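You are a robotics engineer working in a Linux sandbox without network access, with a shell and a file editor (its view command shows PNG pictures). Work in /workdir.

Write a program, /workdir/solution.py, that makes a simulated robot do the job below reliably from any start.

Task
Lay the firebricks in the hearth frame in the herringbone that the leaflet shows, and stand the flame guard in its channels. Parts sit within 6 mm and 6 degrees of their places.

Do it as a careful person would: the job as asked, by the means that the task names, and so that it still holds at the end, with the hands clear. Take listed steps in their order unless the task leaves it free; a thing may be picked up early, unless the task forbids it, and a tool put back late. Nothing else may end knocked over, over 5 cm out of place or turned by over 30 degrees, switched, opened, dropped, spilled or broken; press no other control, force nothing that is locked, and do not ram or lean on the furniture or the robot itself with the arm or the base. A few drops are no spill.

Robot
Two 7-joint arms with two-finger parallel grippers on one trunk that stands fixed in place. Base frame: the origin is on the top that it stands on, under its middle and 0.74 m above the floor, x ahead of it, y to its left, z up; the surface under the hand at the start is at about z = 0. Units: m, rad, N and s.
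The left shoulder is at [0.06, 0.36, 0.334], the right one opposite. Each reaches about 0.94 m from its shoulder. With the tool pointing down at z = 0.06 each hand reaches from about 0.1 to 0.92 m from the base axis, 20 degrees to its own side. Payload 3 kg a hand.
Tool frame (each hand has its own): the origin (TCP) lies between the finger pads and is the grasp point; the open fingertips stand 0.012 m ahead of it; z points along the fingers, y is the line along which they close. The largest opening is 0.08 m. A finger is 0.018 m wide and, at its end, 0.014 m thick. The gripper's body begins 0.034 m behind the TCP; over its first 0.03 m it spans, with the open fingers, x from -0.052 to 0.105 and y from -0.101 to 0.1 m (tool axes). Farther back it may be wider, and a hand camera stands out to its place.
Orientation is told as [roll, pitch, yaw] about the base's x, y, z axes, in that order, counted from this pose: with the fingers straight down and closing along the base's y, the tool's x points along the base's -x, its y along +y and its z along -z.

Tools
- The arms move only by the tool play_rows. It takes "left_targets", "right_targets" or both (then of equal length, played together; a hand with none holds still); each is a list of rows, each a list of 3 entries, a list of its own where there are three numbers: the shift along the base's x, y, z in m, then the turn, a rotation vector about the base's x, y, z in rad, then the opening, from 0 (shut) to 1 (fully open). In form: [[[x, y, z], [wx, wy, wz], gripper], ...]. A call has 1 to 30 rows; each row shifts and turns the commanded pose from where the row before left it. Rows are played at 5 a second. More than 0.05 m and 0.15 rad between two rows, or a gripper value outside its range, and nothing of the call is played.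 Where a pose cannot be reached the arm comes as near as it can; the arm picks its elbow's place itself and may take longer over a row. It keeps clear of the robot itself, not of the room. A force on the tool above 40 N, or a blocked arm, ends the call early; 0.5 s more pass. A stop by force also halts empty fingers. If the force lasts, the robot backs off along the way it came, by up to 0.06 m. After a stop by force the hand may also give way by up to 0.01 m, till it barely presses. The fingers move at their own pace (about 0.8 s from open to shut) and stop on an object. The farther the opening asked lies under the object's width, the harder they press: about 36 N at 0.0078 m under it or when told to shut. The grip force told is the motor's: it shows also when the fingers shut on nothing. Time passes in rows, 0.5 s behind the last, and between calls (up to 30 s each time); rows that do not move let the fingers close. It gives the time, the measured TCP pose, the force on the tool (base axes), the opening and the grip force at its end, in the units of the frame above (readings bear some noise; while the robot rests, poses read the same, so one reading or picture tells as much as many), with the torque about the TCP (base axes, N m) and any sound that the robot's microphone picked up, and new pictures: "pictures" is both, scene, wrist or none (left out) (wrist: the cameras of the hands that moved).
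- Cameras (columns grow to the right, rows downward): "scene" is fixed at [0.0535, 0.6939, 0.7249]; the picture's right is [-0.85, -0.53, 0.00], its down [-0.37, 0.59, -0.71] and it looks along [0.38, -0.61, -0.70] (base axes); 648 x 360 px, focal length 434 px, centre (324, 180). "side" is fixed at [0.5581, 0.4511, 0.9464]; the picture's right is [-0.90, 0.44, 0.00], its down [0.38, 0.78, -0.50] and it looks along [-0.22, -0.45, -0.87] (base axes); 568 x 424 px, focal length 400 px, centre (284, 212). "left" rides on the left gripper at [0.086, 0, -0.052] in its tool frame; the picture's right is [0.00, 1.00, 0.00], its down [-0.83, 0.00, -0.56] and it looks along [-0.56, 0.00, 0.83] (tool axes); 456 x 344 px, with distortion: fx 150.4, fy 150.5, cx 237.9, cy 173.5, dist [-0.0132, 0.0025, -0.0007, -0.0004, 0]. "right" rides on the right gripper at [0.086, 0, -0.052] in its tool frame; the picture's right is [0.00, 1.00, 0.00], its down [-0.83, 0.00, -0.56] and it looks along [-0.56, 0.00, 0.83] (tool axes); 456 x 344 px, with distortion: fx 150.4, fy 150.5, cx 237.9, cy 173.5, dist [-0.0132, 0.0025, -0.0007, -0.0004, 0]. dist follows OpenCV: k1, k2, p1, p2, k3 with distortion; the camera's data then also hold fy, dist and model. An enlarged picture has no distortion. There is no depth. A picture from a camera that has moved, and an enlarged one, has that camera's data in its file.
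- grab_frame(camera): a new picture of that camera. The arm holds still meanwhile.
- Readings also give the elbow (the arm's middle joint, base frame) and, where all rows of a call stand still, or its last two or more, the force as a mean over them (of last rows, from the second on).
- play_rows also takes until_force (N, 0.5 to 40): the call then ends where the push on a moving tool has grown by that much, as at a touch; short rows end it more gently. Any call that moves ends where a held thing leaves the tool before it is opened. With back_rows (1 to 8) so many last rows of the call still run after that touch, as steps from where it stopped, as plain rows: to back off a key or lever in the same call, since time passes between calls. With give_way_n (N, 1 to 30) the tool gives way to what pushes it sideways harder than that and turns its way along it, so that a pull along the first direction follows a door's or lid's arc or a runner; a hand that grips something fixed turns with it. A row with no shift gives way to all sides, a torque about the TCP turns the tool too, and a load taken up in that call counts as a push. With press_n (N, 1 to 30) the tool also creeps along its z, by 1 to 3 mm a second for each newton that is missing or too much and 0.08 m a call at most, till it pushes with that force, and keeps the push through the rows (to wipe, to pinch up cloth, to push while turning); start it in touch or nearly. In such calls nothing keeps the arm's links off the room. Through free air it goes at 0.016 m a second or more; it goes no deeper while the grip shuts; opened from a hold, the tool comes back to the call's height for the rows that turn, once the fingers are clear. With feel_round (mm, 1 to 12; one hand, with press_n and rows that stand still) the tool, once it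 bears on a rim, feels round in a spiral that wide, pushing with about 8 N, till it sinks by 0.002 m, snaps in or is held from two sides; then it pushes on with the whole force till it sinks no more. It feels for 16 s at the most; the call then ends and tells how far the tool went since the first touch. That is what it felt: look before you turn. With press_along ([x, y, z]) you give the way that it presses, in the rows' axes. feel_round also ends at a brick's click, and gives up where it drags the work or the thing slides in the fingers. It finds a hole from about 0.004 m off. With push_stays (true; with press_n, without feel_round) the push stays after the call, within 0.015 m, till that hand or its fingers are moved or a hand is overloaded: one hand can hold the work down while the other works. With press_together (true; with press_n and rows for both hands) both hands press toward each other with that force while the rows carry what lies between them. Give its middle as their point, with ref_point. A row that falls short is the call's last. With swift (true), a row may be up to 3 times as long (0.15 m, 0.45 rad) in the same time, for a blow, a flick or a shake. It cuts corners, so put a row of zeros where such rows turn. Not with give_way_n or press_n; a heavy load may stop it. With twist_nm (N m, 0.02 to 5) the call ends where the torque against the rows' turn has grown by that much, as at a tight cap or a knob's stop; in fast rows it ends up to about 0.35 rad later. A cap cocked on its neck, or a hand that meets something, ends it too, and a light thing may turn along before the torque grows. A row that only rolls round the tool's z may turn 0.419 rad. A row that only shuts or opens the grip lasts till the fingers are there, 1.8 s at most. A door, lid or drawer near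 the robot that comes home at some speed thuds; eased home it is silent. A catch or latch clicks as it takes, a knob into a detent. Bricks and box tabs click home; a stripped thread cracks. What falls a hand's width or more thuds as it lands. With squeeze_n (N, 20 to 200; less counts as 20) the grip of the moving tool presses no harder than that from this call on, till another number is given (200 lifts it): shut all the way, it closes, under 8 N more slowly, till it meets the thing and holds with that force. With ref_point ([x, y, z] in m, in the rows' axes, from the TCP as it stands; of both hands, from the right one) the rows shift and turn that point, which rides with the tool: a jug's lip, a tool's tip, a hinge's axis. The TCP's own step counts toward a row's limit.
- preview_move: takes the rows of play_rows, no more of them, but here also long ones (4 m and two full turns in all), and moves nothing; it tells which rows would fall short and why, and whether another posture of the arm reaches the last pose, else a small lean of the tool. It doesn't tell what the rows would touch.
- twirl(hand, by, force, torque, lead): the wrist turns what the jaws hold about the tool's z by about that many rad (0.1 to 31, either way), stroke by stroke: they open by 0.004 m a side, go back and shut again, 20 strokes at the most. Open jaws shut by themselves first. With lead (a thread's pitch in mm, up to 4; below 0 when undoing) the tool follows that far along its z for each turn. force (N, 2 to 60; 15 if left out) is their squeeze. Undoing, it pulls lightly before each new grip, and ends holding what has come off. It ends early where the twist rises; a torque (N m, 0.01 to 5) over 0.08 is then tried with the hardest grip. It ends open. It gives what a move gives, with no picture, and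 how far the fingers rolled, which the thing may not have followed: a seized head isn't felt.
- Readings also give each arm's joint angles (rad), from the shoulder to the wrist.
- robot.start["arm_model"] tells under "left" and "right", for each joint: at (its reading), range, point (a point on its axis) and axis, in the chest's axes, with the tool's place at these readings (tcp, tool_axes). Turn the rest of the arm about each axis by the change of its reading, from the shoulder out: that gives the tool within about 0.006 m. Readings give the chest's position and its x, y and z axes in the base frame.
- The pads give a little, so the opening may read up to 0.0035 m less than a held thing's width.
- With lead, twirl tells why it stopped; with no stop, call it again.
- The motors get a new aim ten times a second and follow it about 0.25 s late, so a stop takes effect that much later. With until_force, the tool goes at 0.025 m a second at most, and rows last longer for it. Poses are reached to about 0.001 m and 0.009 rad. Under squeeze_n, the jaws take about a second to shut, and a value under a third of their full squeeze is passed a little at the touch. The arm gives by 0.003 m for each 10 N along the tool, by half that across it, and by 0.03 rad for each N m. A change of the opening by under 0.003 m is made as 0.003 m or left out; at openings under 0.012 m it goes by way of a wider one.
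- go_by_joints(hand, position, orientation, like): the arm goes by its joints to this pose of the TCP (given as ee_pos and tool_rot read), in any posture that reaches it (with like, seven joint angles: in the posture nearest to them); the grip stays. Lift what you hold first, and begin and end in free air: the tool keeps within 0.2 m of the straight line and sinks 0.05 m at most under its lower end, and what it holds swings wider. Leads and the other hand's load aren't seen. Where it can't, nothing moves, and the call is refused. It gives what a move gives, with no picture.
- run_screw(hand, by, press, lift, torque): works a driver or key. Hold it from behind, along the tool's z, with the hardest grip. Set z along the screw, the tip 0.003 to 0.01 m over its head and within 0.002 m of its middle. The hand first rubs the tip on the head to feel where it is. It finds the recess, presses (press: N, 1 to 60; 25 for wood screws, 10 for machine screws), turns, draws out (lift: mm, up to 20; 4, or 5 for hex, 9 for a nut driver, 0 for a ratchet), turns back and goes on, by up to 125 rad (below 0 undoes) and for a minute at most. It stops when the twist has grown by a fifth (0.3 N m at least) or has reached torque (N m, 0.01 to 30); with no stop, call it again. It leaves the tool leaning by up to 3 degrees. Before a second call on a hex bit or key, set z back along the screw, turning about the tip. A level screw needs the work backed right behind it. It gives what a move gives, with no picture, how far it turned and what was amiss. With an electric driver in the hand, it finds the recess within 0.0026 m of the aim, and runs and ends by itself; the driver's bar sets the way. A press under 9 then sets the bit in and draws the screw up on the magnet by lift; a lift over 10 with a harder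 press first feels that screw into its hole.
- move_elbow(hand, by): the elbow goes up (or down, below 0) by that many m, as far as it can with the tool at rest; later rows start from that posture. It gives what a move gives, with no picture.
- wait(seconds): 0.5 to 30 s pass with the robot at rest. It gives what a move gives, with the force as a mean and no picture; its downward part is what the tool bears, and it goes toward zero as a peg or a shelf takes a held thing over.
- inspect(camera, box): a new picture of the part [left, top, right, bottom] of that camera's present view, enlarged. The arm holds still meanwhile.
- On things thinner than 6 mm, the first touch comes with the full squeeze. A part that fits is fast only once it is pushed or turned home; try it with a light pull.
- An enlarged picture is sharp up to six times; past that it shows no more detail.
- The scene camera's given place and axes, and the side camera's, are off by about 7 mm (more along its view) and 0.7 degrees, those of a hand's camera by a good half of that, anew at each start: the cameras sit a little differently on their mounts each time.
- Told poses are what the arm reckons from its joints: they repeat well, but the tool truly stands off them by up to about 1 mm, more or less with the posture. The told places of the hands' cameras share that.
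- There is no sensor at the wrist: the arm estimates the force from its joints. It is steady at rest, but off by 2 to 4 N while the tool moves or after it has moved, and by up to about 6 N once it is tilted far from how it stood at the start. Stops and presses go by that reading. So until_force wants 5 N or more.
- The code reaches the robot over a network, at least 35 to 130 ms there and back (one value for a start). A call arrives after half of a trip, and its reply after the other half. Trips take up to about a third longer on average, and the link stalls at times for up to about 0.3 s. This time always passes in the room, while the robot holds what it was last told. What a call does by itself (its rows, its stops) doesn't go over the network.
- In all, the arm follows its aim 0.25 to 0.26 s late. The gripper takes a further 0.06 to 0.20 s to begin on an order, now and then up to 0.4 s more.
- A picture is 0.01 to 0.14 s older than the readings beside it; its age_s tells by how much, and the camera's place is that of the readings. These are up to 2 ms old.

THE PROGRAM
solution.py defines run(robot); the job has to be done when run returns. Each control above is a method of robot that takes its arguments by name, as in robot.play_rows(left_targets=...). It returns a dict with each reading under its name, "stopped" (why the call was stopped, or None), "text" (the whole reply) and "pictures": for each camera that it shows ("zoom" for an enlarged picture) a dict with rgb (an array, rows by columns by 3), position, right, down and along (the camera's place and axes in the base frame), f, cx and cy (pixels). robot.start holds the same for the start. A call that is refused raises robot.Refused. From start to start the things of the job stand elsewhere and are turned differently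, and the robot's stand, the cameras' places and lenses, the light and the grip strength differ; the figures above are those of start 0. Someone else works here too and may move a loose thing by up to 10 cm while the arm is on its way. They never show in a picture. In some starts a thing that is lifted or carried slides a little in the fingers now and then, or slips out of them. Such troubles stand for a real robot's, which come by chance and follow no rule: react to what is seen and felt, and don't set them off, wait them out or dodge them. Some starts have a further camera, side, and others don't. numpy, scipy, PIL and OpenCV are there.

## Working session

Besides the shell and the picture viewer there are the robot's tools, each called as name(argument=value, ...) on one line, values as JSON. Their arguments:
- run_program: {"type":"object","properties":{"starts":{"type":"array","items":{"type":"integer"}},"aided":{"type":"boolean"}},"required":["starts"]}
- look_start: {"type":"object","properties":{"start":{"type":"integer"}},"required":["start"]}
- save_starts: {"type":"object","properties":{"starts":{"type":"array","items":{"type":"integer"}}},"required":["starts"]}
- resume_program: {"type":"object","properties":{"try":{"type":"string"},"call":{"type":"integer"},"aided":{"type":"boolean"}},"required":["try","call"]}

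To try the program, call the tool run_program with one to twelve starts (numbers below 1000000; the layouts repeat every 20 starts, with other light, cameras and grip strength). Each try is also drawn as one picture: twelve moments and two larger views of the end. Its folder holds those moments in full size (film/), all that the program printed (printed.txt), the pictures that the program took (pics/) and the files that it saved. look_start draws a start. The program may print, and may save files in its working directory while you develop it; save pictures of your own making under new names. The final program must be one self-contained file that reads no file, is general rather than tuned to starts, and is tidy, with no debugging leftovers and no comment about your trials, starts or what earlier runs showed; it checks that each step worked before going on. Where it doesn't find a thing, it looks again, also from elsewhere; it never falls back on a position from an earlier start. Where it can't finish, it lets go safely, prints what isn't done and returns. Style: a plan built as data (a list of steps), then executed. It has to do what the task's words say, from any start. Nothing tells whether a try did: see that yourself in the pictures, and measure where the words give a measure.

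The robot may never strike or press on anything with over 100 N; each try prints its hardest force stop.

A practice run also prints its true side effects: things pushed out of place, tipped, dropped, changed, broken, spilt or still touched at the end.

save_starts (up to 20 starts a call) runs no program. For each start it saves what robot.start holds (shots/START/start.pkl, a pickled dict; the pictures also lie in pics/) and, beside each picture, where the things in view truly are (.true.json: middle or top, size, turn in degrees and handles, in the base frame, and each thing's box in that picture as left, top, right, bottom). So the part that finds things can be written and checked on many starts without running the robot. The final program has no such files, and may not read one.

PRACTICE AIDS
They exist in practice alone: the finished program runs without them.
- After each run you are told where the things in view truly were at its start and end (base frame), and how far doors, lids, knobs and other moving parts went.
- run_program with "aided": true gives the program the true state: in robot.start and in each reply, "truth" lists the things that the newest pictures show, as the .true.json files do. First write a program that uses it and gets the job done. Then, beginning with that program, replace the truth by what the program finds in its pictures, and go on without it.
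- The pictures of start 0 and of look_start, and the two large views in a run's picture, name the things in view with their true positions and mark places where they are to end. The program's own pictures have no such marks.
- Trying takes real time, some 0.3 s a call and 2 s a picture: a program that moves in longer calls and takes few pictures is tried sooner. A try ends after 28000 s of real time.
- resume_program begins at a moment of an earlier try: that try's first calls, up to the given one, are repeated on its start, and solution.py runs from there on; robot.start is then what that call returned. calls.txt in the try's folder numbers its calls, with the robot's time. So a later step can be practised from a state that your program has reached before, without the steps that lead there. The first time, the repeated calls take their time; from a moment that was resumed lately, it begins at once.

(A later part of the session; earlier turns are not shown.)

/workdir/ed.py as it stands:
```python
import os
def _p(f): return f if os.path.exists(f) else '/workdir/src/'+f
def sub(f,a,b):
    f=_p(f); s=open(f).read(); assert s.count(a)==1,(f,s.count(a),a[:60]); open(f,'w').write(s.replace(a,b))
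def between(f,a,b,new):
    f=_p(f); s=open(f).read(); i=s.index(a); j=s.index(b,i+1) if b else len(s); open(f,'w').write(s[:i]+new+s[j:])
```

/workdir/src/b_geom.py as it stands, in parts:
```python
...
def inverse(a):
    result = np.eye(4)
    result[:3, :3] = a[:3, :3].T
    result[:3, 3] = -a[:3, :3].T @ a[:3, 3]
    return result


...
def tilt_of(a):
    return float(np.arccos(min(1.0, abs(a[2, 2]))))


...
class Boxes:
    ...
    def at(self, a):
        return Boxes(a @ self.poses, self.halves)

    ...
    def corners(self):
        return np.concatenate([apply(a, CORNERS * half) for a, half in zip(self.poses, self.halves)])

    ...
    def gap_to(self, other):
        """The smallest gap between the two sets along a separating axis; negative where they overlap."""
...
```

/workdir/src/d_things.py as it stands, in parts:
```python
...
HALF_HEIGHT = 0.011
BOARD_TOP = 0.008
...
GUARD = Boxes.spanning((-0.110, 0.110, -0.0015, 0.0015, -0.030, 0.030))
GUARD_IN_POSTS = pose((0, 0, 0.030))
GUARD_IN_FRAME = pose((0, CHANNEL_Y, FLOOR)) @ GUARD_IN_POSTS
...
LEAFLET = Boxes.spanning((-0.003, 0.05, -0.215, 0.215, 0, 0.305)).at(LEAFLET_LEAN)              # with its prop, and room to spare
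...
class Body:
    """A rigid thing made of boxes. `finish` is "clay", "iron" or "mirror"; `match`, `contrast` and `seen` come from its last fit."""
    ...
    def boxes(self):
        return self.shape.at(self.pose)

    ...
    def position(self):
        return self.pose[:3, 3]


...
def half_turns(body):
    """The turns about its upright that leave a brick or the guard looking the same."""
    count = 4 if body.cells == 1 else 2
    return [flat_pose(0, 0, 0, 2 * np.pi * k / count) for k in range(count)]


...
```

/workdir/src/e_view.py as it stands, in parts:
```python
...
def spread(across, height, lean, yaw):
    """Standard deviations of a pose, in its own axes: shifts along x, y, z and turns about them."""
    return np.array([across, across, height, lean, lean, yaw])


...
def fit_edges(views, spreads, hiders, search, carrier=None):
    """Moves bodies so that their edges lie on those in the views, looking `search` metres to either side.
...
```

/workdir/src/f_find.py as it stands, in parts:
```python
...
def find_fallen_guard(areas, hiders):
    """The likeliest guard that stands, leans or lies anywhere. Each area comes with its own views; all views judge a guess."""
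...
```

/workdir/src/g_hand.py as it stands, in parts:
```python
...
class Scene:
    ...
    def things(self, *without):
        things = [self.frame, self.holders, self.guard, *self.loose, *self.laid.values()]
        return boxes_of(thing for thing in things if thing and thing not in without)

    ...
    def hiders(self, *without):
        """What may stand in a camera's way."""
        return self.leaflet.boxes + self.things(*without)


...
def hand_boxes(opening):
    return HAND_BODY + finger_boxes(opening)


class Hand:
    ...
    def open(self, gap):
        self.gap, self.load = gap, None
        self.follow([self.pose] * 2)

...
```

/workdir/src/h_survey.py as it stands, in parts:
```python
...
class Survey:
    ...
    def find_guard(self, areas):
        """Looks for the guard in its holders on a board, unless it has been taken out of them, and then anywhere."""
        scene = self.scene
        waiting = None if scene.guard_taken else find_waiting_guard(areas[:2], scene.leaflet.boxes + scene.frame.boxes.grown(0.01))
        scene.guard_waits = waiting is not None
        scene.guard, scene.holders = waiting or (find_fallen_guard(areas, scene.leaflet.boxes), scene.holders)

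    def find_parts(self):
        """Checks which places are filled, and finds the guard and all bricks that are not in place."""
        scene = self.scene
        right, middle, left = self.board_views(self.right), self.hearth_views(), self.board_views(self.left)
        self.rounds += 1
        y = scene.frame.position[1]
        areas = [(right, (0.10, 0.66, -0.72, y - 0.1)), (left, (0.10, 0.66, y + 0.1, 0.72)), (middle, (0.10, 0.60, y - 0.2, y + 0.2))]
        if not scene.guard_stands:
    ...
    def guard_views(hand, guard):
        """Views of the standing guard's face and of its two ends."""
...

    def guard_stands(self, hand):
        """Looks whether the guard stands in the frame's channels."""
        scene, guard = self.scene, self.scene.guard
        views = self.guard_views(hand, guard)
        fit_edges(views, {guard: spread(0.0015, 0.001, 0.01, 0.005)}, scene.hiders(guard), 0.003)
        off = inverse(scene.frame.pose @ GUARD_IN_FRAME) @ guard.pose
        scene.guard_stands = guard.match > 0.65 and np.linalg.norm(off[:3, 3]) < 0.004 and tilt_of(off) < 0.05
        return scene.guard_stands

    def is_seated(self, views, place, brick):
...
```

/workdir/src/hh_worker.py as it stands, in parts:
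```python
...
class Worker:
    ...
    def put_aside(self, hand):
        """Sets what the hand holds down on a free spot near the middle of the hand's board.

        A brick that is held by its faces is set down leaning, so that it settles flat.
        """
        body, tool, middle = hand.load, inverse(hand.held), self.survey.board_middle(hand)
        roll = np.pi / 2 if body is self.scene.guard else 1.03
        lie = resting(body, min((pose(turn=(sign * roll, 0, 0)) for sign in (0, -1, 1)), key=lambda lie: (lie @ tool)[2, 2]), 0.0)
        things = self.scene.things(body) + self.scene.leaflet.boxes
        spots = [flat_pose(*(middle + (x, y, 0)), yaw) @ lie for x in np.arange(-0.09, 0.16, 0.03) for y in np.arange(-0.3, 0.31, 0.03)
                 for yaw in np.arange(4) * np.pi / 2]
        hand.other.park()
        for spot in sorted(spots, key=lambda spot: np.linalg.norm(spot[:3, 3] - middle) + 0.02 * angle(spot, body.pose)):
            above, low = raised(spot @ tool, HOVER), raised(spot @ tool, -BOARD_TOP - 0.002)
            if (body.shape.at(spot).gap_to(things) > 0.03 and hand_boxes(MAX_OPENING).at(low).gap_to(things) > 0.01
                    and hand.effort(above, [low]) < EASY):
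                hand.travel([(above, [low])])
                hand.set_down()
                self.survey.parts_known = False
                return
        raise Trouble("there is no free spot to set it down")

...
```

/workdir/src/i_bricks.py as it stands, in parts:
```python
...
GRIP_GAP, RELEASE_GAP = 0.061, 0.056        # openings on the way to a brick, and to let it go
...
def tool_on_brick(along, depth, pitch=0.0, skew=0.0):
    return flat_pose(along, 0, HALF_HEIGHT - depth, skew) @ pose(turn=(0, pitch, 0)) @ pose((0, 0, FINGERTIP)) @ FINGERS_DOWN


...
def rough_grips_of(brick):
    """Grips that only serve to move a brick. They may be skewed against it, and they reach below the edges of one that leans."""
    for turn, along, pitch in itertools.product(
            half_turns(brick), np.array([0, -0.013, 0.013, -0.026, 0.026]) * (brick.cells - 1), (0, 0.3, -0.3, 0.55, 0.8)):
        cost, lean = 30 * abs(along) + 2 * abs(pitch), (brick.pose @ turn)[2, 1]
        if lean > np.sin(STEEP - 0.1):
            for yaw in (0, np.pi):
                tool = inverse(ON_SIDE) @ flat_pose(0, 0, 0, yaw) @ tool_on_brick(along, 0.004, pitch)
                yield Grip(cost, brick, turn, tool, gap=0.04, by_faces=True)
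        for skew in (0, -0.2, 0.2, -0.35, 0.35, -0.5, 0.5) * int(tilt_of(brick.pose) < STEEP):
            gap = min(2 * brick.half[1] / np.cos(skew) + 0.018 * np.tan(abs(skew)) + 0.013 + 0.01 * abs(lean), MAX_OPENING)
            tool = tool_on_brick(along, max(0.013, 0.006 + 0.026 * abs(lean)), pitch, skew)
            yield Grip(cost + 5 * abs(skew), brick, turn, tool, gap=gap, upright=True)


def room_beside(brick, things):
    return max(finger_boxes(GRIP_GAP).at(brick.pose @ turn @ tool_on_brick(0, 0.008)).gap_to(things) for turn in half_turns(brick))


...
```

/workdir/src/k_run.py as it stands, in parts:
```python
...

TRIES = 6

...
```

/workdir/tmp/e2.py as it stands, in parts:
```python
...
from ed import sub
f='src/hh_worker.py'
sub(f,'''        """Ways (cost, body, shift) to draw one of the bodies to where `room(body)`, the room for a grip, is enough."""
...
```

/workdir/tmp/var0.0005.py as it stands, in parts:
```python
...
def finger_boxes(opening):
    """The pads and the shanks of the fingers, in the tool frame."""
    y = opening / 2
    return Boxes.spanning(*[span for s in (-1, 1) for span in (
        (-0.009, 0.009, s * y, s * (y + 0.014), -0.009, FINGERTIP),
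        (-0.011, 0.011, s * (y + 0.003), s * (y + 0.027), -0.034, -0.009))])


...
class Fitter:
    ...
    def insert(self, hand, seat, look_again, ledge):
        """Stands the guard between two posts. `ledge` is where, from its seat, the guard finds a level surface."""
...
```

View /workdir/tmp/m.png

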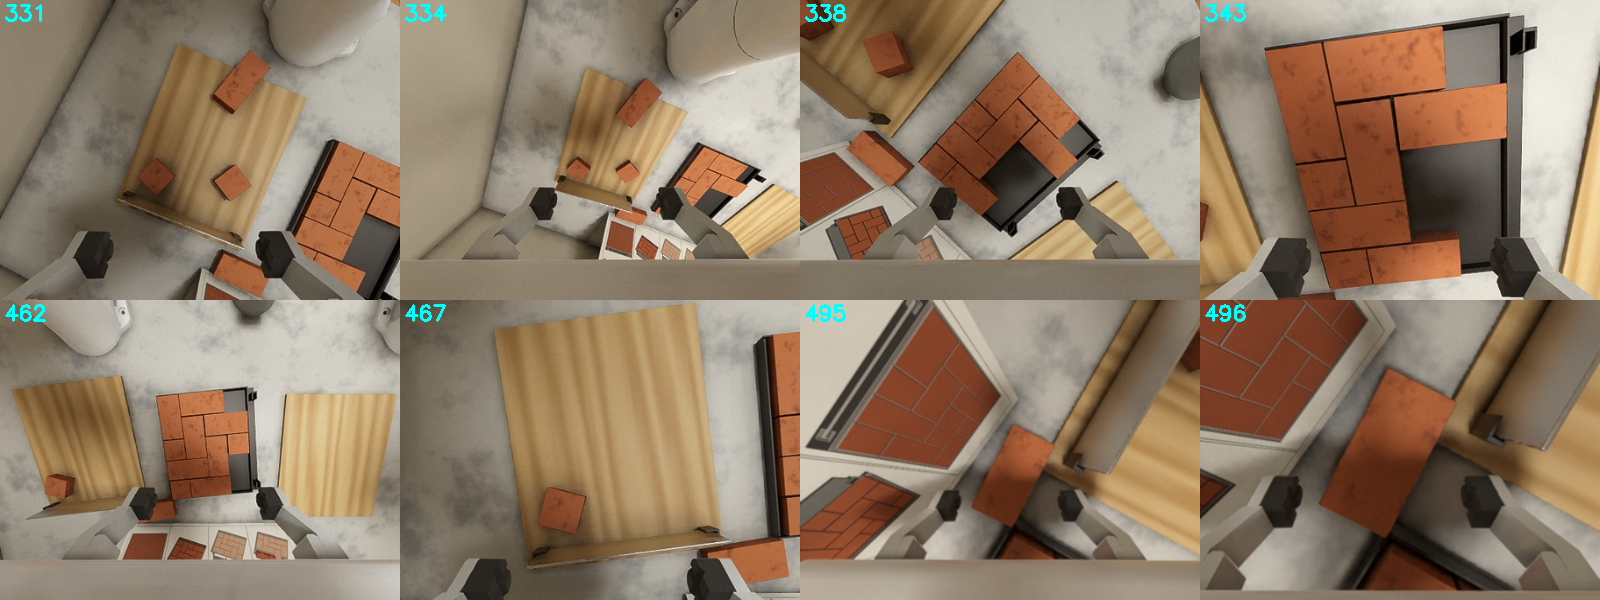

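```bash
cd /workdir && python - <<'E'
import glob,re,numpy as np
R=[]
for f in glob.glob('runs/0[2-4]*_start*/out.txt'):
    for l in open(f):
        m=re.search(r'guard_stands (\w+) off \(([-\d.]+),([-\d.]+),([-\d.]+) y([-\d.]+) t([-\d.]+)\).*? m([\d.]+)/',l)
        if m:
            x,y,z,yaw,t,ma=map(float,m.groups()[1:]); yaw=abs((yaw+90)%180-90)
            R.append((m.group(1)=='True',abs(x),abs(y)+110*np.radians(yaw)+30*np.radians(t),abs(z),ma))
R=np.array(R); T=R[R[:,0]>0]; print(len(R),len(T),T.max(0).round(2),T.min(0).round(2),np.sort(T[:,2])[-5:].round(1),np.sort(T[:,4])[:5])
E
cat > tmp/e3.py <<'E'
import sys; sys.path.insert(0,'/workdir')
from ed import sub
f='src/i_bricks.py'
sub(f,'''        cost, lean = 30 * abs(along) + 2 * abs(pitch), (brick.pose @ turn)[2, 1]
''','''        cost, lean = 30 * abs(along) + 2 * abs(pitch), (brick.pose @ turn)[2, 1]
        deepest = brick.position[2] + HALF_HEIGHT - (BOARD_TOP + 0.0035 + 0.009 * np.sin(abs(pitch)))
''')
sub(f,'''            tool = tool_on_brick(along, max(0.013, 0.006 + 0.026 * abs(lean)), pitch, skew)
''','''            tool = tool_on_brick(along, min(max(0.013, 0.006 + 0.026 * abs(lean)), deepest), pitch, skew)
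''')
sub(f,'''    return max(finger_boxes(GRIP_GAP).at(brick.pose @ turn @ tool_on_brick(0, 0.008)).gap_to(things) for turn in half_turns(brick))
''','''    """The most room that the hand has for a grip on the brick; that of an awkward grip counts less."""
    return max((hand_boxes(grip.gap).at(grip.pose).gap_to(things) - 0.002 * grip.cost for grip in rough_grips_of(brick)), default=0.0)
''')
f='src/hh_worker.py'
sub(f,'''            things = self.scene.things(body) + self.scene.leaflet.boxes
            gaps''','''            things = self.scene.things(body) + LEAFLET.at(self.scene.leaflet.pose)
            gaps''')
f='src/h_survey.py'
sub(f,'''        """Looks for the guard in its holders on a board, unless it has been taken out of them, and then anywhere."""
''','''        """Looks for the guard in its holders on a board, and then anywhere.

        Once it has been taken out, a close look tells whether it has dropped back into them or into the channels.
        """
''')
sub(f,'''        scene.guard, scene.holders = waiting or (find_fallen_guard(areas, scene.leaflet.boxes), scene.holders)
''','''        scene.guard, scene.holders = waiting or (find_fallen_guard(areas, scene.leaflet.boxes), scene.holders)
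        if scene.guard_taken and scene.holders:
            with suppress(Trouble):
                hand = self.left if scene.holders.position[1] > 0 else self.right
                scene.guard_waits = self.guard_is_in(hand, scene.holders.pose @ GUARD_IN_POSTS)
        if scene.guard_taken and not scene.guard_waits:
            with suppress(Trouble):
                self.guard_stands(self.right)
''')
sub(f,'''    def guard_stands(self, hand):
        """Looks whether the guard stands in the frame's channels."""
        scene, guard = self.scene, self.scene.guard
        views = self.guard_views(hand, guard)
        fit_edges(views, {guard: spread(0.0015, 0.001, 0.01, 0.005)}, scene.hiders(guard), 0.003)
        off = inverse(scene.frame.pose @ GUARD_IN_FRAME) @ guard.pose
        scene.guard_stands = guard.match > 0.65 and np.linalg.norm(off[:3, 3]) < 0.004 and tilt_of(off) < 0.05
        return scene.guard_stands
''','''    def guard_is_in(self, hand, seat):
        """Looks whether the guard stands at this seat between two posts."""
        scene, guard = self.scene, Body(GUARD, seat, "mirror")
        fit_edges(self.guard_views(hand, guard), {guard: spread(0.0015, 0.001, 0.01, 0.005)}, scene.hiders(scene.guard), 0.003)
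        if guard.match * guard.contrast > 0.45 and np.abs(guard.boxes.corners() - GUARD.at(seat).corners()).max() < 0.005:
            scene.guard = guard
        return scene.guard is guard

    def guard_stands(self, hand):
        """Looks whether the guard stands in the frame's channels."""
        self.scene.guard_stands = self.guard_is_in(hand, self.scene.frame.pose @ GUARD_IN_FRAME)
        return self.scene.guard_stands
''')
sub('src/k_run.py','TRIES = 6','TRIES = 10')
E
python tmp/e3.py && grep -n "guard_stands\|find_guard" hooks.py | cut -c1-260
```

```text
53 53 [1.   1.6  2.89 1.8  1.  ] [1.   0.   0.05 0.   0.83] [1.2 1.4 1.4 1.6 2.9] [0.83 0.91 0.94 0.94 0.94]
17:_hook(Survey, 'find_guard', lambda r, s, a: f"{s.scene.guard and _b(s.scene.guard)} waits {s.scene.guard_waits} truth {[(t['centre'],t['yaw'],t['tilt'],t['foot_top_z']) for t in _D['seen'].values() if t['name']=='flame guard']}")
22:_hook(Survey, 'guard_stands', lambda r, s, h: f"{r} off {_fmt(inverse(s.scene.frame.pose @ GUARD_IN_FRAME) @ s.scene.guard.pose)} {_b(s.scene.guard)}")
```

```bash
cd /workdir && ls && ls src && wc -l src/*.py && cat build.py && cat mkres.py && ls runs | tail -20
```

```text
build.py
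calls.py
devtail.py
drop.sh
dv.py
ed.py
hooks.py
lib0.py
mkres.py
mont.py
pics
rp.py
runs
sc.py
shots
solution.py
src
src_v1
st.py
start0
tmp
truth20.pkl
a_head.py
b_geom.py
c_arm.py
d_things.py
e_view.py
f_find.py
g_hand.py
h_survey.py
hh_worker.py
i_bricks.py
j_guard.py
k_run.py
    32 src/a_head.py
   149 src/b_geom.py
   159 src/c_arm.py
   132 src/d_things.py
   215 src/e_view.py
   264 src/f_find.py
   312 src/g_hand.py
   238 src/h_survey.py
    88 src/hh_worker.py
   304 src/i_bricks.py
   191 src/j_guard.py
    91 src/k_run.py
  2175 total
import glob,sys
src=''.join(open(f).read() for f in sorted(glob.glob('/workdir/src/*.py')))
PROBE=[a for a in sys.argv[1:] if a.endswith('.py')]
def dev(): return src+'\n_HOOKS = '+repr(open('/workdir/hooks.py').read()+''.join(open(p).read() for p in PROBE))+'\n'+open('/workdir/devtail.py').read()
if __name__=='__main__':
    s=src if 'final' in sys.argv else dev(); compile(s,'s','exec'); open('/workdir/solution.py','w').write(s); print(len(s.split('\n')),'lines')
"""python mkres.py RUN CALL [probe.py ...] : dev build that takes up the state the run had at that log index."""
import sys,os,pickle,base64,numpy as np
sys.path.insert(0,'/workdir')
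import build
def state(run,call):
    f=f'tmp/state_{run}_{call}.pkl'
    if not os.path.exists(f):
        import rp,contextlib,io
        with contextlib.redirect_stdout(io.StringIO()): m,J=rp.replay('runs/'+run,call)
        sc=J.scene; s0=pickle.load(open(f'runs/{run}/log.pkl','rb'))[0]; L=lambda b:b and b.pose.tolist()
        S=dict(wall=float(sc.wall),bodies={n:L(getattr(sc,n)) for n in('leaflet','frame','holders','guard')},loose=[(b.cells,L(b)) for b in sc.loose],
          laid=[((p.column,p.row,p.columns,p.rows),L(b)) for p,b in sc.laid.items()],places=[(p.column,p.row,p.columns,p.rows) for p in J.survey.places],
          mounts=[h.mount.pose.tolist() for h in J.hands],casts=[h.cast for h in J.hands],
          start={k:s0[k] for k in('arm_model','chest position','chest axes')},lens={h.side:({k:float(h.lens[k]) for k in('f','cx','cy')},h.lens['rgb'].shape) for h in J.hands})
        pickle.dump(S,open(f,'wb'))
    return pickle.load(open(f,'rb'))
RESTORE='''
def _restore(S):
    init=Job.__init__
    def new(s,robot):
        class R:
            def __getattr__(_,n): return getattr(robot,n)
        r=R(); r.start=dict(robot.wait(seconds=0.5)); r.start.update(S['start']); r.start['pictures']={k:dict(l,rgb=np.zeros(shape,np.uint8)) for k,(l,shape) in S['lens'].items()}
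        init(s,r); sc=s.scene; sc.wall=S['wall']; A=np.array
        for n,shape,fin in(('leaflet',SHEET,'mirror'),('frame',FRAME,'iron'),('holders',POSTS,'iron'),('guard',GUARD,'mirror')):
            if S['bodies'][n]: setattr(sc,n,Body(shape,A(S['bodies'][n]),fin))
        sc.loose=[new_brick(c,A(p)) for c,p in S['loose']]; sc.laid={Place(*q):new_brick(Place(*q).cells,A(p)) for q,p in S['laid']}
        v=s.survey; v.places=[Place(*q) for q in S['places']]; v.wall_known=v.frame_known=v.parts_known=True; v.rounds=1; sc.guard_taken=S.get("taken",False); sc.guard_waits=not sc.guard_taken
        for h,mo,c in zip(s.hands,S['mounts'],S['casts']): h.mount.pose=A(mo); h.cast=c; h.calibrated=True; h.gap=h.opening
        _D['job']=s
    Job.__init__=new
'''
if __name__=='__main__':
    S=state(sys.argv[1],int(sys.argv[2])); S["taken"]=bool(os.environ.get("TAKEN"))
    code=build.dev().replace('\n_run = run\n','\n'+RESTORE+f'from numpy import array\n_restore({S!r})\n_run = run\n')
    if os.environ.get('FRESH'): code=code.replace('v.rounds=1;','v.rounds=1; v.parts_known=False;')
    compile(code,'s','exec'); open('solution.py','w').write(code); print('ok')
046_start83
047_start84
047_start85
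047_start86
047_start87
047_start88
047_start89
047_start90
047_start91
047_start92
047_start93
048_start88
049_start102
049_start106
049_start108
049_start94
049_start95
049_start96
049_start97
049_start99
```

```bash
cd /workdir && cat src/h_survey.py src/hh_worker.py src/i_bricks.py
```

```text
# ---------------------------------------------------------------------------------- looking round

BOARDS = {"right": 0.28, "left": 0.91}      # about how far from the side wall the parts boards lie


def patch(x, y, half_x, half_y):
    return np.array([x, y, 0.02]) + CORNERS * (half_x, half_y, 0)


class Survey:
    """Finds the room and the things in it, and keeps the scene up to date."""

    def __init__(self, scene, left, right):
        self.scene, self.left, self.right = scene, left, right
        self.places, self.leaflet_views = [], []
        self.wall_known = self.frame_known = self.parts_known = self.checked = False
        self.rounds = 0

    def views_from(self, hand, tools, points):
        """Views of the points from each of the tool poses that the hand can get to."""
        hand.other.park()
        hand.gap, views = MAX_OPENING, []
        for tool in tools:
            if hand.shell.at(tool).gap_to(self.scene.obstacles()) > 0.012 and hand.effort(tool) < np.inf:
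                hand.go(tool)
                views += hand.views(points)
        if not views:
            raise Trouble(f"the {hand.side} hand finds no place to look from")
        return views

    def read_leaflet(self):
        hand = self.right
        hand.other.park()
        for x, y in ((0.42, -0.15), (0.38, -0.28), (0.38, 0.0), (0.32, -0.15)):
            hand.go(tool_pose(x, y, 0.27, 0, -0.45))
            wide = hand.look()
            for rough in red_patches(wide)[:3]:
                close = hand.look(wide.at_height(rough, PANEL[:, 2]))
                for corners in red_patches(close)[:1]:
                    places = read_pattern(close, corners)
                    if places:
                        self.places, self.leaflet_views = laying_order(places), [wide]
                        self.scene.leaflet = Body(SHEET, leaflet_pose(close, corners), "mirror")
                        return
        raise Trouble("the leaflet's plan cannot be made out")

    def find_frame(self):
        scene = self.scene
        y = scene.leaflet.position[1]
        for x, aside, yaw in ((0.35, 0, 0), (0.33, -0.12, 0.6), (0.33, 0.12, -0.3)):
            views = self.views_from(self.right, [aimed_at((x, y + aside, 0), yaw, 0.45, 0.33)], patch(x, y + aside, 0.2, 0.25))
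            before = [scene.frame.pose] if self.left.calibrated else []
            guesses = [guess for guess in frame_guesses(views, scene.leaflet.boxes) if all(angle(guess, old) < np.pi / 2 for old in before)]
            self.frame_known = (bool(before) and self.fit_hearth(views, before, (0.005,), 0.8)
                                or self.fit_hearth(views, before + guesses, (0.01, 0.005), 0.65))
            if self.frame_known:
                return
        raise Trouble("the hearth frame is not to be seen")

    def fit_hearth(self, views, guesses, searches, enough):
        """Fits the frame, with the bricks that lie in it, from each guess. Keeps the best fit if its agreement is enough."""
        scene, fits = self.scene, []
        hiders = scene.hiders(scene.frame, *scene.laid.values())
        for guess in guesses:
            frame = Body(FRAME, flat_pose(*guess[:2, 3], 0, yaw_of(guess)), "iron")
            bricks = [new_brick(brick.cells, frame.pose @ inverse(scene.frame.pose) @ brick.pose) for brick in scene.laid.values()]
            for search in searches:
                spreads = {frame: spread(search / 2, 0.001, 0.003, 3 * search), **dict.fromkeys(bricks, IN_PLACE)}
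                fit_edges(views, spreads, hiders, search, frame)
            fits.append([frame, *bricks])
        frame, *bricks = best = max(fits, key=agreement)
        if agreement(best) < enough:
            return False
        scene.frame = frame
        for laid, brick in zip(scene.laid.values(), bricks):
            laid.pose = brick.pose
        return True

    def follow_hearth(self, views):
        if not self.fit_hearth(views, [self.scene.frame.pose], (0.004,), 0.5):
            raise Trouble("the frame is not where it was")

    def frame_views(self, hand, stands):
        frame = self.scene.frame
        x, y, _ = frame.position - hand.arm.shoulder
        tools = [aimed_at(frame.position, np.arctan2(y, x) / 2 + yaw, pitch, 0.25) for yaw, pitch in stands]
        return self.views_from(hand, tools, frame.boxes.corners())

    def calibrate(self, hand):
        """Finds how the hand's camera sits on its mount, and makes sure which way round the frame lies, from views of the frame."""
        scene, fits = self.scene, []
        views = self.frame_views(hand, ((0.9, 0.35), (0, 0.1), (-0.9, 0.35)))
        stances, hiders = {view.stance: STANCE_ERROR for view in views}, scene.hiders(scene.frame)
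        for turn in (np.eye(4), flat_pose(0, 0.012, 0, np.pi)):
            frame = Body(FRAME, flat_pose(*scene.frame.position[:2], 0, yaw_of(scene.frame.pose)) @ turn, "iron")
            for search, more in ((0.012, {}), (0.005, {}), (0.002, stances)):
                fit_edges(views, {frame: ON_TABLE, hand.mount: MOUNT_ERROR, **more}, hiders, search)
            fits.append((frame, hand.mount.pose))
            for correction in (hand.mount, *stances):
                correction.pose = np.eye(4)
        frame, mount = max(fits, key=lambda fit: fit[0].match)
        if frame.match < 0.85 or len(views) < 4:
            raise Trouble(f"the {hand.side} camera's views of the frame do not agree")
        scene.frame, hand.mount.pose, hand.calibrated = frame, mount, True
        if hand is self.right:
            fit_edges(self.leaflet_views + views[::2], {scene.leaflet: spread(0.008, 0.0005, 0.002, 0.03)}, Boxes(), 0.012)

    def find_wall(self):
        for x, y, pitch in ((0.38, -0.34, 0.35), (0.42, -0.30, 0.55), (0.36, -0.30, 0.15)):
            self.right.other.park()
            self.right.go(aimed_at((x, y, 0), 0, pitch, 0.33))
            wall = find_side_wall(self.right.look())
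            if wall:
                self.scene.wall, self.wall_known = wall, True
                return
        raise Trouble("the side wall is not to be seen")

    def board_middle(self, hand):
        return np.array([0.37, self.scene.wall + BOARDS[hand.side], BOARD_TOP])

    def board_views(self, hand):
        """Views of the hand's side of the table; from elsewhere in each round."""
        x, y, _ = self.board_middle(hand)
        inward, height = -np.sign(y) * (0.0, 0.5, 0.25)[self.rounds % 3], (0.0, 0.05, 0.1)[self.rounds % 3]
        tools = [aimed_at((x + ahead, y, 0), inward, pitch, 0.31 + height) for ahead, pitch in ((0.05, 0.55), (-0.01, 0.2))]
        return self.views_from(hand, tools, patch(x, y, 0.17, 0.22))

    def hearth_views(self):
        return self.frame_views(self.right, ((0.5, 0.45), (-0.4, 0.3)))

    def check_bricks(self, views):
        """A brick that is seen not to lie at its place counts as loose again."""
        scene = self.scene
        self.follow_hearth(views)
        for place, brick in list(scene.laid.items()):
            covered = scene.guard and not scene.guard_stands and scene.guard.boxes.gap_to(brick.boxes) < 0.02
            if not covered and not self.is_seated(views, place, brick):
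                del scene.laid[place]
                self.parts_known = False

    def check_hearth(self):
        self.check_bricks(self.hearth_views())
        self.checked = self.scene.guard_stands and len(self.scene.laid) == len(self.places)

    def find_guard(self, areas):
        """Looks for the guard in its holders on a board, and then anywhere.

        Once it has been taken out, a close look tells whether it has dropped back into them or into the channels.
        """
        scene = self.scene
        waiting = None if scene.guard_taken else find_waiting_guard(areas[:2], scene.leaflet.boxes + scene.frame.boxes.grown(0.01))
        scene.guard_waits = waiting is not None
        scene.guard, scene.holders = waiting or (find_fallen_guard(areas, scene.leaflet.boxes), scene.holders)
        if scene.guard_taken and scene.holders:
            with suppress(Trouble):
                hand = self.left if scene.holders.position[1] > 0 else self.right
                scene.guard_waits = self.guard_is_in(hand, scene.holders.pose @ GUARD_IN_POSTS)
        if scene.guard_taken and not scene.guard_waits:
            with suppress(Trouble):
                self.guard_stands(self.right)

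    def find_parts(self):
        """Checks which places are filled, and finds the guard and all bricks that are not in place."""
        scene = self.scene
        right, middle, left = self.board_views(self.right), self.hearth_views(), self.board_views(self.left)
        self.rounds += 1
        y = scene.frame.position[1]
        areas = [(right, (0.10, 0.66, -0.72, y - 0.1)), (left, (0.10, 0.66, y + 0.1, 0.72)), (middle, (0.10, 0.60, y - 0.2, y + 0.2))]
        if not scene.guard_stands:
            self.find_guard(areas)
        self.check_bricks(middle)
        scene.loose = []
        for (lie, top), (views, area) in itertools.product(((FLAT, 0.028), (FLAT, 0.048), (ON_SIDE, 0.053)), areas):
            known = scene.loose + list(scene.laid.values())
            wanted = {cells: count - sum(brick.cells == cells for brick in known) for cells, count in BRICKS.items()}
            if any(wanted.values()):
                scene.loose += find_bricks(views, wanted, known, scene.hiders(*known), lie, top, area)
        for place, brick in itertools.product(self.places, list(scene.loose)):
            if (place not in scene.laid and brick.cells == place.cells and distance(brick.pose, scene.frame.pose @ place.pose) < 0.012
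                    and self.is_seated(middle, place, brick)):
                scene.loose.remove(brick)
                scene.laid[place] = brick
        self.parts_known = bool(scene.guard) and len(scene.loose) + len(scene.laid) == len(self.places) or self.rounds % 3 == 0

    @staticmethod
    def guard_views(hand, guard):
        """Views of the standing guard's face and of its two ends."""
        hand.other.park()
        hand.gap = MAX_OPENING
        hand.travel([(aimed_at(guard.position, yaw_of(guard.pose) + side * (np.pi / 2 + aside), pitch, 0.2), ())
                     for side in (-1, 1) for aside, pitch in ((0, 0), (0.25, 0.2), (-0.25, 0.2))])
        ends = [apply(guard.pose, CORNERS * (0.02, 0.02, 0.03) + (side * 0.105, 0, 0)) for side in (-1, 1)]
        return [hand.look(points) for points in (guard.boxes.grown(0.01).corners(), *ends)]

    def measure_guard(self, views):
        """Finds exactly where the guard is, in its holders or elsewhere."""
        scene = self.scene
        if scene.guard_waits:
            scene.guard, scene.holders = fit = fit_in_holders(views, scene.guard.pose, scene.hiders(scene.guard, scene.holders))
        else:
            refit(views, scene.guard, lengthwise(scene.guard), FALLEN / 5, scene.hiders(scene.guard), 0.005)
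            fit = [scene.guard]
        if agreement(fit) < 0.7:
            raise Trouble("the guard is not where it was")

    def guard_is_in(self, hand, seat):
        """Looks whether the guard stands at this seat between two posts."""
        scene, guard = self.scene, Body(GUARD, seat, "mirror")
        fit_edges(self.guard_views(hand, guard), {guard: spread(0.0015, 0.001, 0.01, 0.005)}, scene.hiders(scene.guard), 0.003)
        if guard.match * guard.contrast > 0.45 and np.abs(guard.boxes.corners() - GUARD.at(seat).corners()).max() < 0.005:
            scene.guard = guard
        return scene.guard is guard

    def guard_stands(self, hand):
        """Looks whether the guard stands in the frame's channels."""
        self.scene.guard_stands = self.guard_is_in(hand, self.scene.frame.pose @ GUARD_IN_FRAME)
        return self.scene.guard_stands

    def is_seated(self, views, place, brick):
        """Fits the brick to the views and tells whether it lies flat at its place. One that did before gets the benefit of a doubt."""
        hiders, seat = self.scene.hiders(brick), self.scene.frame.pose @ place.pose
        off = inverse(seat) @ brick.pose
        flat = new_brick(brick.cells, seat @ flat_pose(*off[:2, 3], 0, yaw_of(off)))
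        refit(views, flat, [seat], spread(0.001, 0.0004, 0.003, 0.02), hiders, 0.002)
        if flat.match < 0.95:
            x, y, _ = 0.15 * brick.half
            leaning = [seat @ pose((0, 0, lift), lean * axis) for lift, axis in zip((y, x), np.eye(3)) for lean in (0.15, -0.15)]
            for other_poses, margin in (([], 0.2 if place in self.scene.laid else 0.0), (leaning, 0.2)):
                refit(views, brick, other_poses, spread(0.001, 0.002, 0.04, 0.02), hiders, 0.003)
                if brick.match > flat.match + margin and brick.boxes.corners()[:, 2].max() > seat[2, 3] + HALF_HEIGHT + 0.005:
                    return False
        off = inverse(seat) @ flat.pose
        if not is_brick(views, flat, hiders) or np.hypot(*off[:2, 3]) > 0.005 or abs(wrap(yaw_of(off), place.cells * np.pi / 2)) > 0.08:
            return False
        brick.pose, brick.match, brick.seen = seat @ flat_pose(*off[:2, 3], 0, yaw_of(off)), flat.match, flat.seen
        return True


# ---------------------------------------------------------------------------------- moving things out of the way

HOVER = 0.035                               # height over a grip from which the hand looks
EASY = 1.4                                  # the effort up to which the wrist is not turned over
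BOARD_REACH = (0.16, 0.13, 1.0)             # half the size of the space that a parts board takes up


class Worker:
    """What the work on the bricks and that on the guard have in common."""

    def __init__(self, survey):
        self.survey, self.scene, self.hands = survey, survey.scene, (survey.left, survey.right)
        self.tried = []                     # hands and tool poses with which taking a thing has not worked
        self.drags = []

    def put_aside(self, hand):
        """Sets what the hand holds down on a free spot near the middle of the hand's board.

        A brick that is held by its faces is set down leaning, so that it settles flat.
        """
        body, tool, middle = hand.load, inverse(hand.held), self.survey.board_middle(hand)
        roll = np.pi / 2 if body is self.scene.guard else 1.03
        lie = resting(body, min((pose(turn=(sign * roll, 0, 0)) for sign in (0, -1, 1)), key=lambda lie: (lie @ tool)[2, 2]), 0.0)
        things = self.scene.things(body) + self.scene.leaflet.boxes
        spots = [flat_pose(*(middle + (x, y, 0)), yaw) @ lie for x in np.arange(-0.09, 0.16, 0.03) for y in np.arange(-0.3, 0.31, 0.03)
                 for yaw in np.arange(4) * np.pi / 2]
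        hand.other.park()
        for spot in sorted(spots, key=lambda spot: np.linalg.norm(spot[:3, 3] - middle) + 0.02 * angle(spot, body.pose)):
            above, low = raised(spot @ tool, HOVER), raised(spot @ tool, -BOARD_TOP - 0.002)
            if (body.shape.at(spot).gap_to(things) > 0.03 and hand_boxes(MAX_OPENING).at(low).gap_to(things) > 0.01
< truncated lines 269-357 >
... @ pose((0, self.aside, 0)) @ self.tool

    @property
    def approach(self):
        """The pose from which the fingers go straight down the brick's sides."""
        return shifted(self.pose, 0.018 * (UP if self.upright else (self.brick.pose @ self.turn)[:3, 1 if self.by_faces else 2]))


def tool_on_brick(along, depth, pitch=0.0, skew=0.0):
    return flat_pose(along, 0, HALF_HEIGHT - depth, skew) @ pose(turn=(0, pitch, 0)) @ pose((0, 0, FINGERTIP)) @ FINGERS_DOWN


def grips_of(brick):
    """The grips with which a brick can be laid."""
    if tilt_of(brick.pose) > STEEP:
        return
    spare = brick.half[0] - 0.0125 - 0.007 * (brick.cells - 1)
    spots = np.linspace(-spare, spare, 2 * brick.cells + 1)
    for turn, depth, along, pitch, aside in itertools.product(
            half_turns(brick), (0.008, 0.0055), spots, (0, 0.2, -0.2, 0.4, -0.4), (0, 0.003, -0.003)):
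        cost = 300 * (0.008 - depth) + 20 * abs(along) + 2 * abs(pitch) + 100 * abs(aside) + 2 * tilt_of(brick.pose)
        yield Grip(cost, brick, turn, tool_on_brick(along, depth, pitch), aside)


def rough_grips_of(brick):
    """Grips that only serve to move a brick. They may be skewed against it, and they reach below the edges of one that leans."""
    for turn, along, pitch in itertools.product(
            half_turns(brick), np.array([0, -0.013, 0.013, -0.026, 0.026]) * (brick.cells - 1), (0, 0.3, -0.3, 0.55, 0.8)):
        cost, lean = 30 * abs(along) + 2 * abs(pitch), (brick.pose @ turn)[2, 1]
        deepest = brick.position[2] + HALF_HEIGHT - (BOARD_TOP + 0.0035 + 0.009 * np.sin(abs(pitch)))
        if lean > np.sin(STEEP - 0.1):
            for yaw in (0, np.pi):
                tool = inverse(ON_SIDE) @ flat_pose(0, 0, 0, yaw) @ tool_on_brick(along, 0.004, pitch)
                yield Grip(cost, brick, turn, tool, gap=0.04, by_faces=True)
        for skew in (0, -0.2, 0.2, -0.35, 0.35, -0.5, 0.5) * int(tilt_of(brick.pose) < STEEP):
            gap = min(2 * brick.half[1] / np.cos(skew) + 0.018 * np.tan(abs(skew)) + 0.013 + 0.01 * abs(lean), MAX_OPENING)
            tool = tool_on_brick(along, min(max(0.013, 0.006 + 0.026 * abs(lean)), deepest), pitch, skew)
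            yield Grip(cost + 5 * abs(skew), brick, turn, tool, gap=gap, upright=True)


def room_beside(brick, things):
    """The most room that the hand has for a grip on the brick; that of an awkward grip counts less."""
    return max((hand_boxes(grip.gap).at(grip.pose).gap_to(things) - 0.002 * grip.cost for grip in rough_grips_of(brick)), default=0.0)


class Layer(Worker):
    """Takes loose bricks and lays them in the frame."""

    def lay(self, place):
        """Lays a brick at the place. Where that cannot be done yet, moves a brick to a free spot: one that lies on the hearth,
        one of the right kind that cannot be held for laying, or one that is in the way of those."""
        loose, hearth = self.scene.loose, OVER_HEARTH.at(self.scene.frame.pose)
        strays = [brick for brick in loose if brick.boxes.gap_to(hearth) < 0]
        fitting = [brick for brick in strays or loose if brick.cells == place.cells]
        bricks = strays or fitting
        neighbours = [other for other in loose if other not in bricks and other.boxes.gap_to(boxes_of(bricks)) < 0.03]
        if not bricks:
            raise Trouble("no brick of that kind is to be seen")
        for group, target, limit in ((fitting, place, EASY), (bricks, None, EASY), (fitting, place, np.inf), (bricks, None, np.inf),
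                                     (neighbours, None, np.inf)):
            grips = [grip for brick in group for grip in (*grips_of(brick), *(() if target else rough_grips_of(brick)))]
            if choice := self.choose(grips, target, limit):
                hand, grip = choice
                taken = self.take(hand, grip)
                if taken and target:
                    self.bring(hand, place)
                elif taken:
                    self.put_aside(hand)
                return
        self.drag(self.ways_home(strays) + self.ways_clear(bricks, room_beside))

    def ways_home(self, bricks):
        """Ways (cost, brick, shift) to slide bricks that lie in the frame, flat or caught on an edge, into the open places next to them."""
        ways = []
        for brick, place in itertools.product(bricks, self.survey.places):
            seat = self.scene.frame.pose @ place.pose
            shift = (seat[:3, 3] - brick.position + 0.01 * brick.pose[:3, 2]) * (1, 1, 0)
            if (place not in self.scene.laid and place.cells == brick.cells and distance(seat, brick.pose) < 0.025
                    and tilt_of(brick.pose) < 0.35 and abs(wrap(yaw_of(seat) - yaw_of(brick.pose), place.cells * np.pi / 2)) < 0.3):
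                ways.append((-0.3, brick, shift + 0.002 * unit(shift)))
        return ways

    # ---- choosing

    def room_for(self, grip):
        return hand_boxes(grip.gap).at(grip.pose).gap_to(self.scene.obstacles(grip.brick))

    def drop_for(self, seated, brick):
        """How far above the tool pose `seated` the brick has to be let go for the hand to touch nothing; None if too far."""
        hand, things = hand_boxes(RELEASE_GAP), self.scene.obstacles(brick)
        return next((drop for drop in np.arange(0.0005, MOST_DROP, 0.0005) if hand.at(raised(seated, drop)).gap_to(things) > 0.0013), None)

    def ways_in(self, hand, place, brick, tool):
        """The ways (cost, turn, goal, then) to let a brick into the place, with the tool at that pose in the brick's frame."""
        ways = []
        for turn in half_turns(brick):
            seated = self.scene.frame.pose @ place.pose @ turn @ tool
            drop = self.drop_for(seated, brick)
            if drop is not None:
                goal, then = raised(seated, LOOK_HEIGHT), [raised(seated, drop)]
                ways.append((hand.effort(goal, then) + 400 * max(0.0, drop - SAFE_DROP), turn, goal, then))
        return ways

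    def choose(self, grips, place, limit):
        """The hand and grip that most easily take a brick and lay it at the place, if one is given; None if the effort passes the limit."""
        best, lowest, placing = None, np.inf, {}
        for grip in sorted(grips, key=lambda grip: grip.cost):
            if grip.cost >= lowest:
                break
            room, tool = self.room_for(grip), grip.pose
            cost = grip.cost + 400 * max(0.0, 0.005 - room)
            if room < 0.0015 or hand_boxes(grip.gap).at(raised(tool, HOVER)).gap_to(self.scene.room) < 0.012:
                continue
            for hand in self.hands:
                setbacks = sum(0.7 * (1 + (angle(tool, old) < 0.15))
                               for other, old in self.tried if other is hand and distance(tool, old) < 0.04)
                if cost + setbacks >= lowest or setbacks >= limit:
                    continue
                key = hand.side, grip.tool.tobytes()
                if place and key not in placing:
                    placing[key] = min((way[0] for way in self.ways_in(hand, place, grip.brick, grip.tool)), default=np.inf)
                effort = hand.effort(raised(tool, HOVER), [tool]) + setbacks
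                total = cost + placing.get(key, 0.0) + effort + 0.3 * hand.parked
                if total < lowest and effort < limit:
                    best, lowest = (hand, grip), total
        return best

    # ---- taking

    def take(self, hand, grip):
        """Takes the brick up. Tells whether it did, which it does not if a close look shows that this grip will not do."""
        scene, brick = self.scene, grip.brick
        self.tried.append((hand, grip.pose))
        hand.other.park()
        hand.gap = grip.gap
        hand.travel([(raised(grip.pose, HOVER), [grip.pose])])
        views, expected = hand.views(brick.boxes.grown(0.015).corners()), brick.pose
        near = [other for other in scene.loose if other.boxes.gap_to(brick.boxes) < 0.03]
        fit_edges(views, {other: LOOSE / (1 if other is brick else 3) for other in near}, scene.hiders(*near), 0.005)
        try_rolling(views, brick, scene.hiders(brick))
        if not is_brick(views, brick, scene.hiders(brick)):
            raise Trouble("the brick is not where it was")
        if angle(brick.pose, expected) > 0.25 or self.room_for(grip) < 0.0005 or not hand.allowed([grip.approach, grip.pose]):
            return False
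        hand.move(grip.approach, 0.01)
        hand.feel_to(grip.pose)
        hand.shut()
        if not 2 * brick.half[2 if grip.by_faces else 1] - 0.005 < hand.opening < grip.gap - 0.008:
            raise Trouble("the fingers have not closed on the brick")
        self.tried.pop()
        brick.pose = brick.pose @ grip.turn
        hand.load, hand.held = brick, inverse(grip.tool)
        hand.move(raised(hand.pose, HOVER), 0.01)
        return True

    def check_hold(self, hand, views):
        """Measures how the brick sits in the fingers."""
        brick = hand.load
        hiders = self.scene.hiders(brick)
        slid = [hand.pose @ pose((x, 0, z), (0, turn, 0)) @ hand.held
                for x, z, turn in itertools.product((-0.01, 0, 0.01), (0, 0.004), (-0.3, -0.15, 0, 0.15, 0.3))]
        refit(views, brick, slid, IN_FINGERS, hiders, 0.004)
        if not is_brick(views, brick, hiders):
            raise Trouble("the brick is not in the fingers as it should be")
        hand.hold(brick)

    # ---- laying

    def aim(self, place, joint):
        """Where the brick is to lie, a joint's width from its neighbours and the rim, and the way in which it is free to stand off."""
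        into_frame = inverse(self.scene.frame.pose)
        spot, free = np.array(place.pose), np.zeros(3)
        for axis in (0, 1):
            limits = {}
            for sign in (-1, 1):
                faces = [(sign * brick.boxes.at(into_frame).corners()[:, axis]).min()
                         for other, brick in self.scene.laid.items() if place.borders(other, axis, sign)]
                free[axis] += sign * (not faces)
                if abs(sign * place.centre[axis] + place.half[axis] - INSIDE[axis]) < 0.002:
                    faces.append(INSIDE[axis])
                if faces:
                    limits[sign] = sign * (min(faces) - (place.half[axis] - 0.0005) - joint)
            if len(limits) == 2:
                spot[axis, 3] = np.mean(list(limits.values()))
            elif axis == 1 and limits:
                spot[axis, 3], = limits.values()
            else:
                spot[axis, 3] = np.clip(spot[axis, 3], limits.get(-1, -1), limits.get(1, 1))
        return self.scene.frame.pose @ spot, self.scene.frame.pose[:3, :3] @ free

    def bring(self, hand, place):
        scene, brick = self.scene, hand.load
        self.check_hold(hand, hand.views(brick.boxes.corners()))
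        ways = self.ways_in(hand, place, brick, inverse(hand.held))
        ways = [way for way in ways if way[0] < min(other[0] for other in ways) + 0.5]
        turn = ways[hand.travel([way[2:] for way in ways])][1]
        joint = JOINT
        for _ in range(7):
            views = hand.views(brick.boxes.grown(0.02).corners())
            self.check_hold(hand, views)
            self.survey.follow_hearth(views)
            spot, free = self.aim(place, joint)
            seated = spot @ turn @ inverse(hand.held)
            drop = self.drop_for(seated, brick)
            if drop is None:
                raise Trouble("the hand has no room at the place")
            above = shifted(seated, 0.0035 * free + LOOK_HEIGHT * UP)
            if distance(hand.pose, above) > 0.007 or angle(hand.pose, above) > 0.03:
                hand.move(above, 0.01)
                continue
            try:
                self.let_in(hand, above, seated, drop)
                break
            except Trouble:
                if not hand.load:
                    raise
                joint = min(joint + 0.001, 0.003)
                hand.move(raised(hand.pose, above[2, 3] - hand.pose[2, 3]), 0.005)
        else:
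            raise Trouble("the brick does not go into its place")
        hand.open(RELEASE_GAP)
        brick.pose = spot @ turn
        hand.move(raised(hand.pose, HOVER), 0.01)
        views = hand.views(brick.boxes.grown(0.02).corners())
        self.survey.follow_hearth(views)
        if not self.survey.is_seated(views, place, brick):
            raise Trouble("the brick does not lie flat at its place")
        scene.loose.remove(brick)
        scene.laid[place] = brick

    @staticmethod
    def let_in(hand, above, seated, drop):
        """Lowers the brick beside its neighbours, slides it up to them and lowers it as far as the fingers can go."""
        hand.settle(above)
        hand.feel_to(raised(above, SLIDE_HEIGHT - LOOK_HEIGHT))
        hand.feel_to(raised(seated, SLIDE_HEIGHT))
        hand.settle(raised(seated, SLIDE_HEIGHT))
        hand.feel_to(raised(seated, drop))

    # ---- making room

    def lack_of_room(self):
        """By how much the frame has to come toward the robot for the hand to be clear of the leaflet at all open places."""
        frame, leaflet = self.scene.frame.pose, LEAFLET.at(self.scene.leaflet.pose)
        tools = [[frame @ place.pose @ turn @ tool_on_brick(0, 0.008) for turn in half_turns(new_brick(place.cells, np.eye(4)))]
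                 for place in self.survey.places if place not in self.scene.laid] + [[frame @ GUARD_IN_FRAME @ GUARD_GRIP]]
        return next((pull for pull in np.arange(0, 0.04, 0.005) if all(any(
            HAND_BODY.at(shifted(tool, (-pull, 0, 0))).gap_to(leaflet) > 0.002 for tool in ways) for ways in tools)), 0.04)

    def pull_frame(self):
        """Pinches the frame's near rim and draws it away from the leaflet."""
        scene, pull = self.scene, (-self.lack_of_room() - 0.004, 0, 0)
        rims = [scene.frame.pose @ flat_pose(0, 0, 0, k * np.pi / 2) @ pose((0, INSIDE[1 - k % 2] + 0.002, BOARD_TOP + 0.001))
                for k in range(4)]
        rim = min(rims, key=lambda rim: rim[0, 3])
        tools = [rim @ flat_pose(along, 0, FINGERTIP, yaw) @ FINGERS_DOWN for along in (0, -0.05, 0.05) for yaw in (0, np.pi)]
        ways = [(raised(tool, 0.05), [tool, shifted(tool, pull)]) for tool in tools
                if hand_boxes(RIM_GAP).at(tool).gap_to(scene.obstacles(scene.frame)) > 0][:2]
        hand = min(self.hands, key=lambda hand: min((hand.effort(*way) for way in ways), default=np.inf))
        hand.other.park()
        hand.gap = RIM_GAP
        _, (tool, pulled) = ways[hand.travel(ways)]
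        hand.feel_to(tool)
        hand.shut()
        if not 0.001 < hand.opening < 0.008:
            raise Trouble("the fingers have not closed on the frame's rim")
        hand.feel_to(pulled, 25)
        hand.open(RIM_GAP)
        hand.move(raised(hand.pose, 0.05), 0.01)
        for body in (scene.frame, *scene.laid.values()):
            body.pose = shifted(body.pose, pull)
        self.survey.frame_known = False
```

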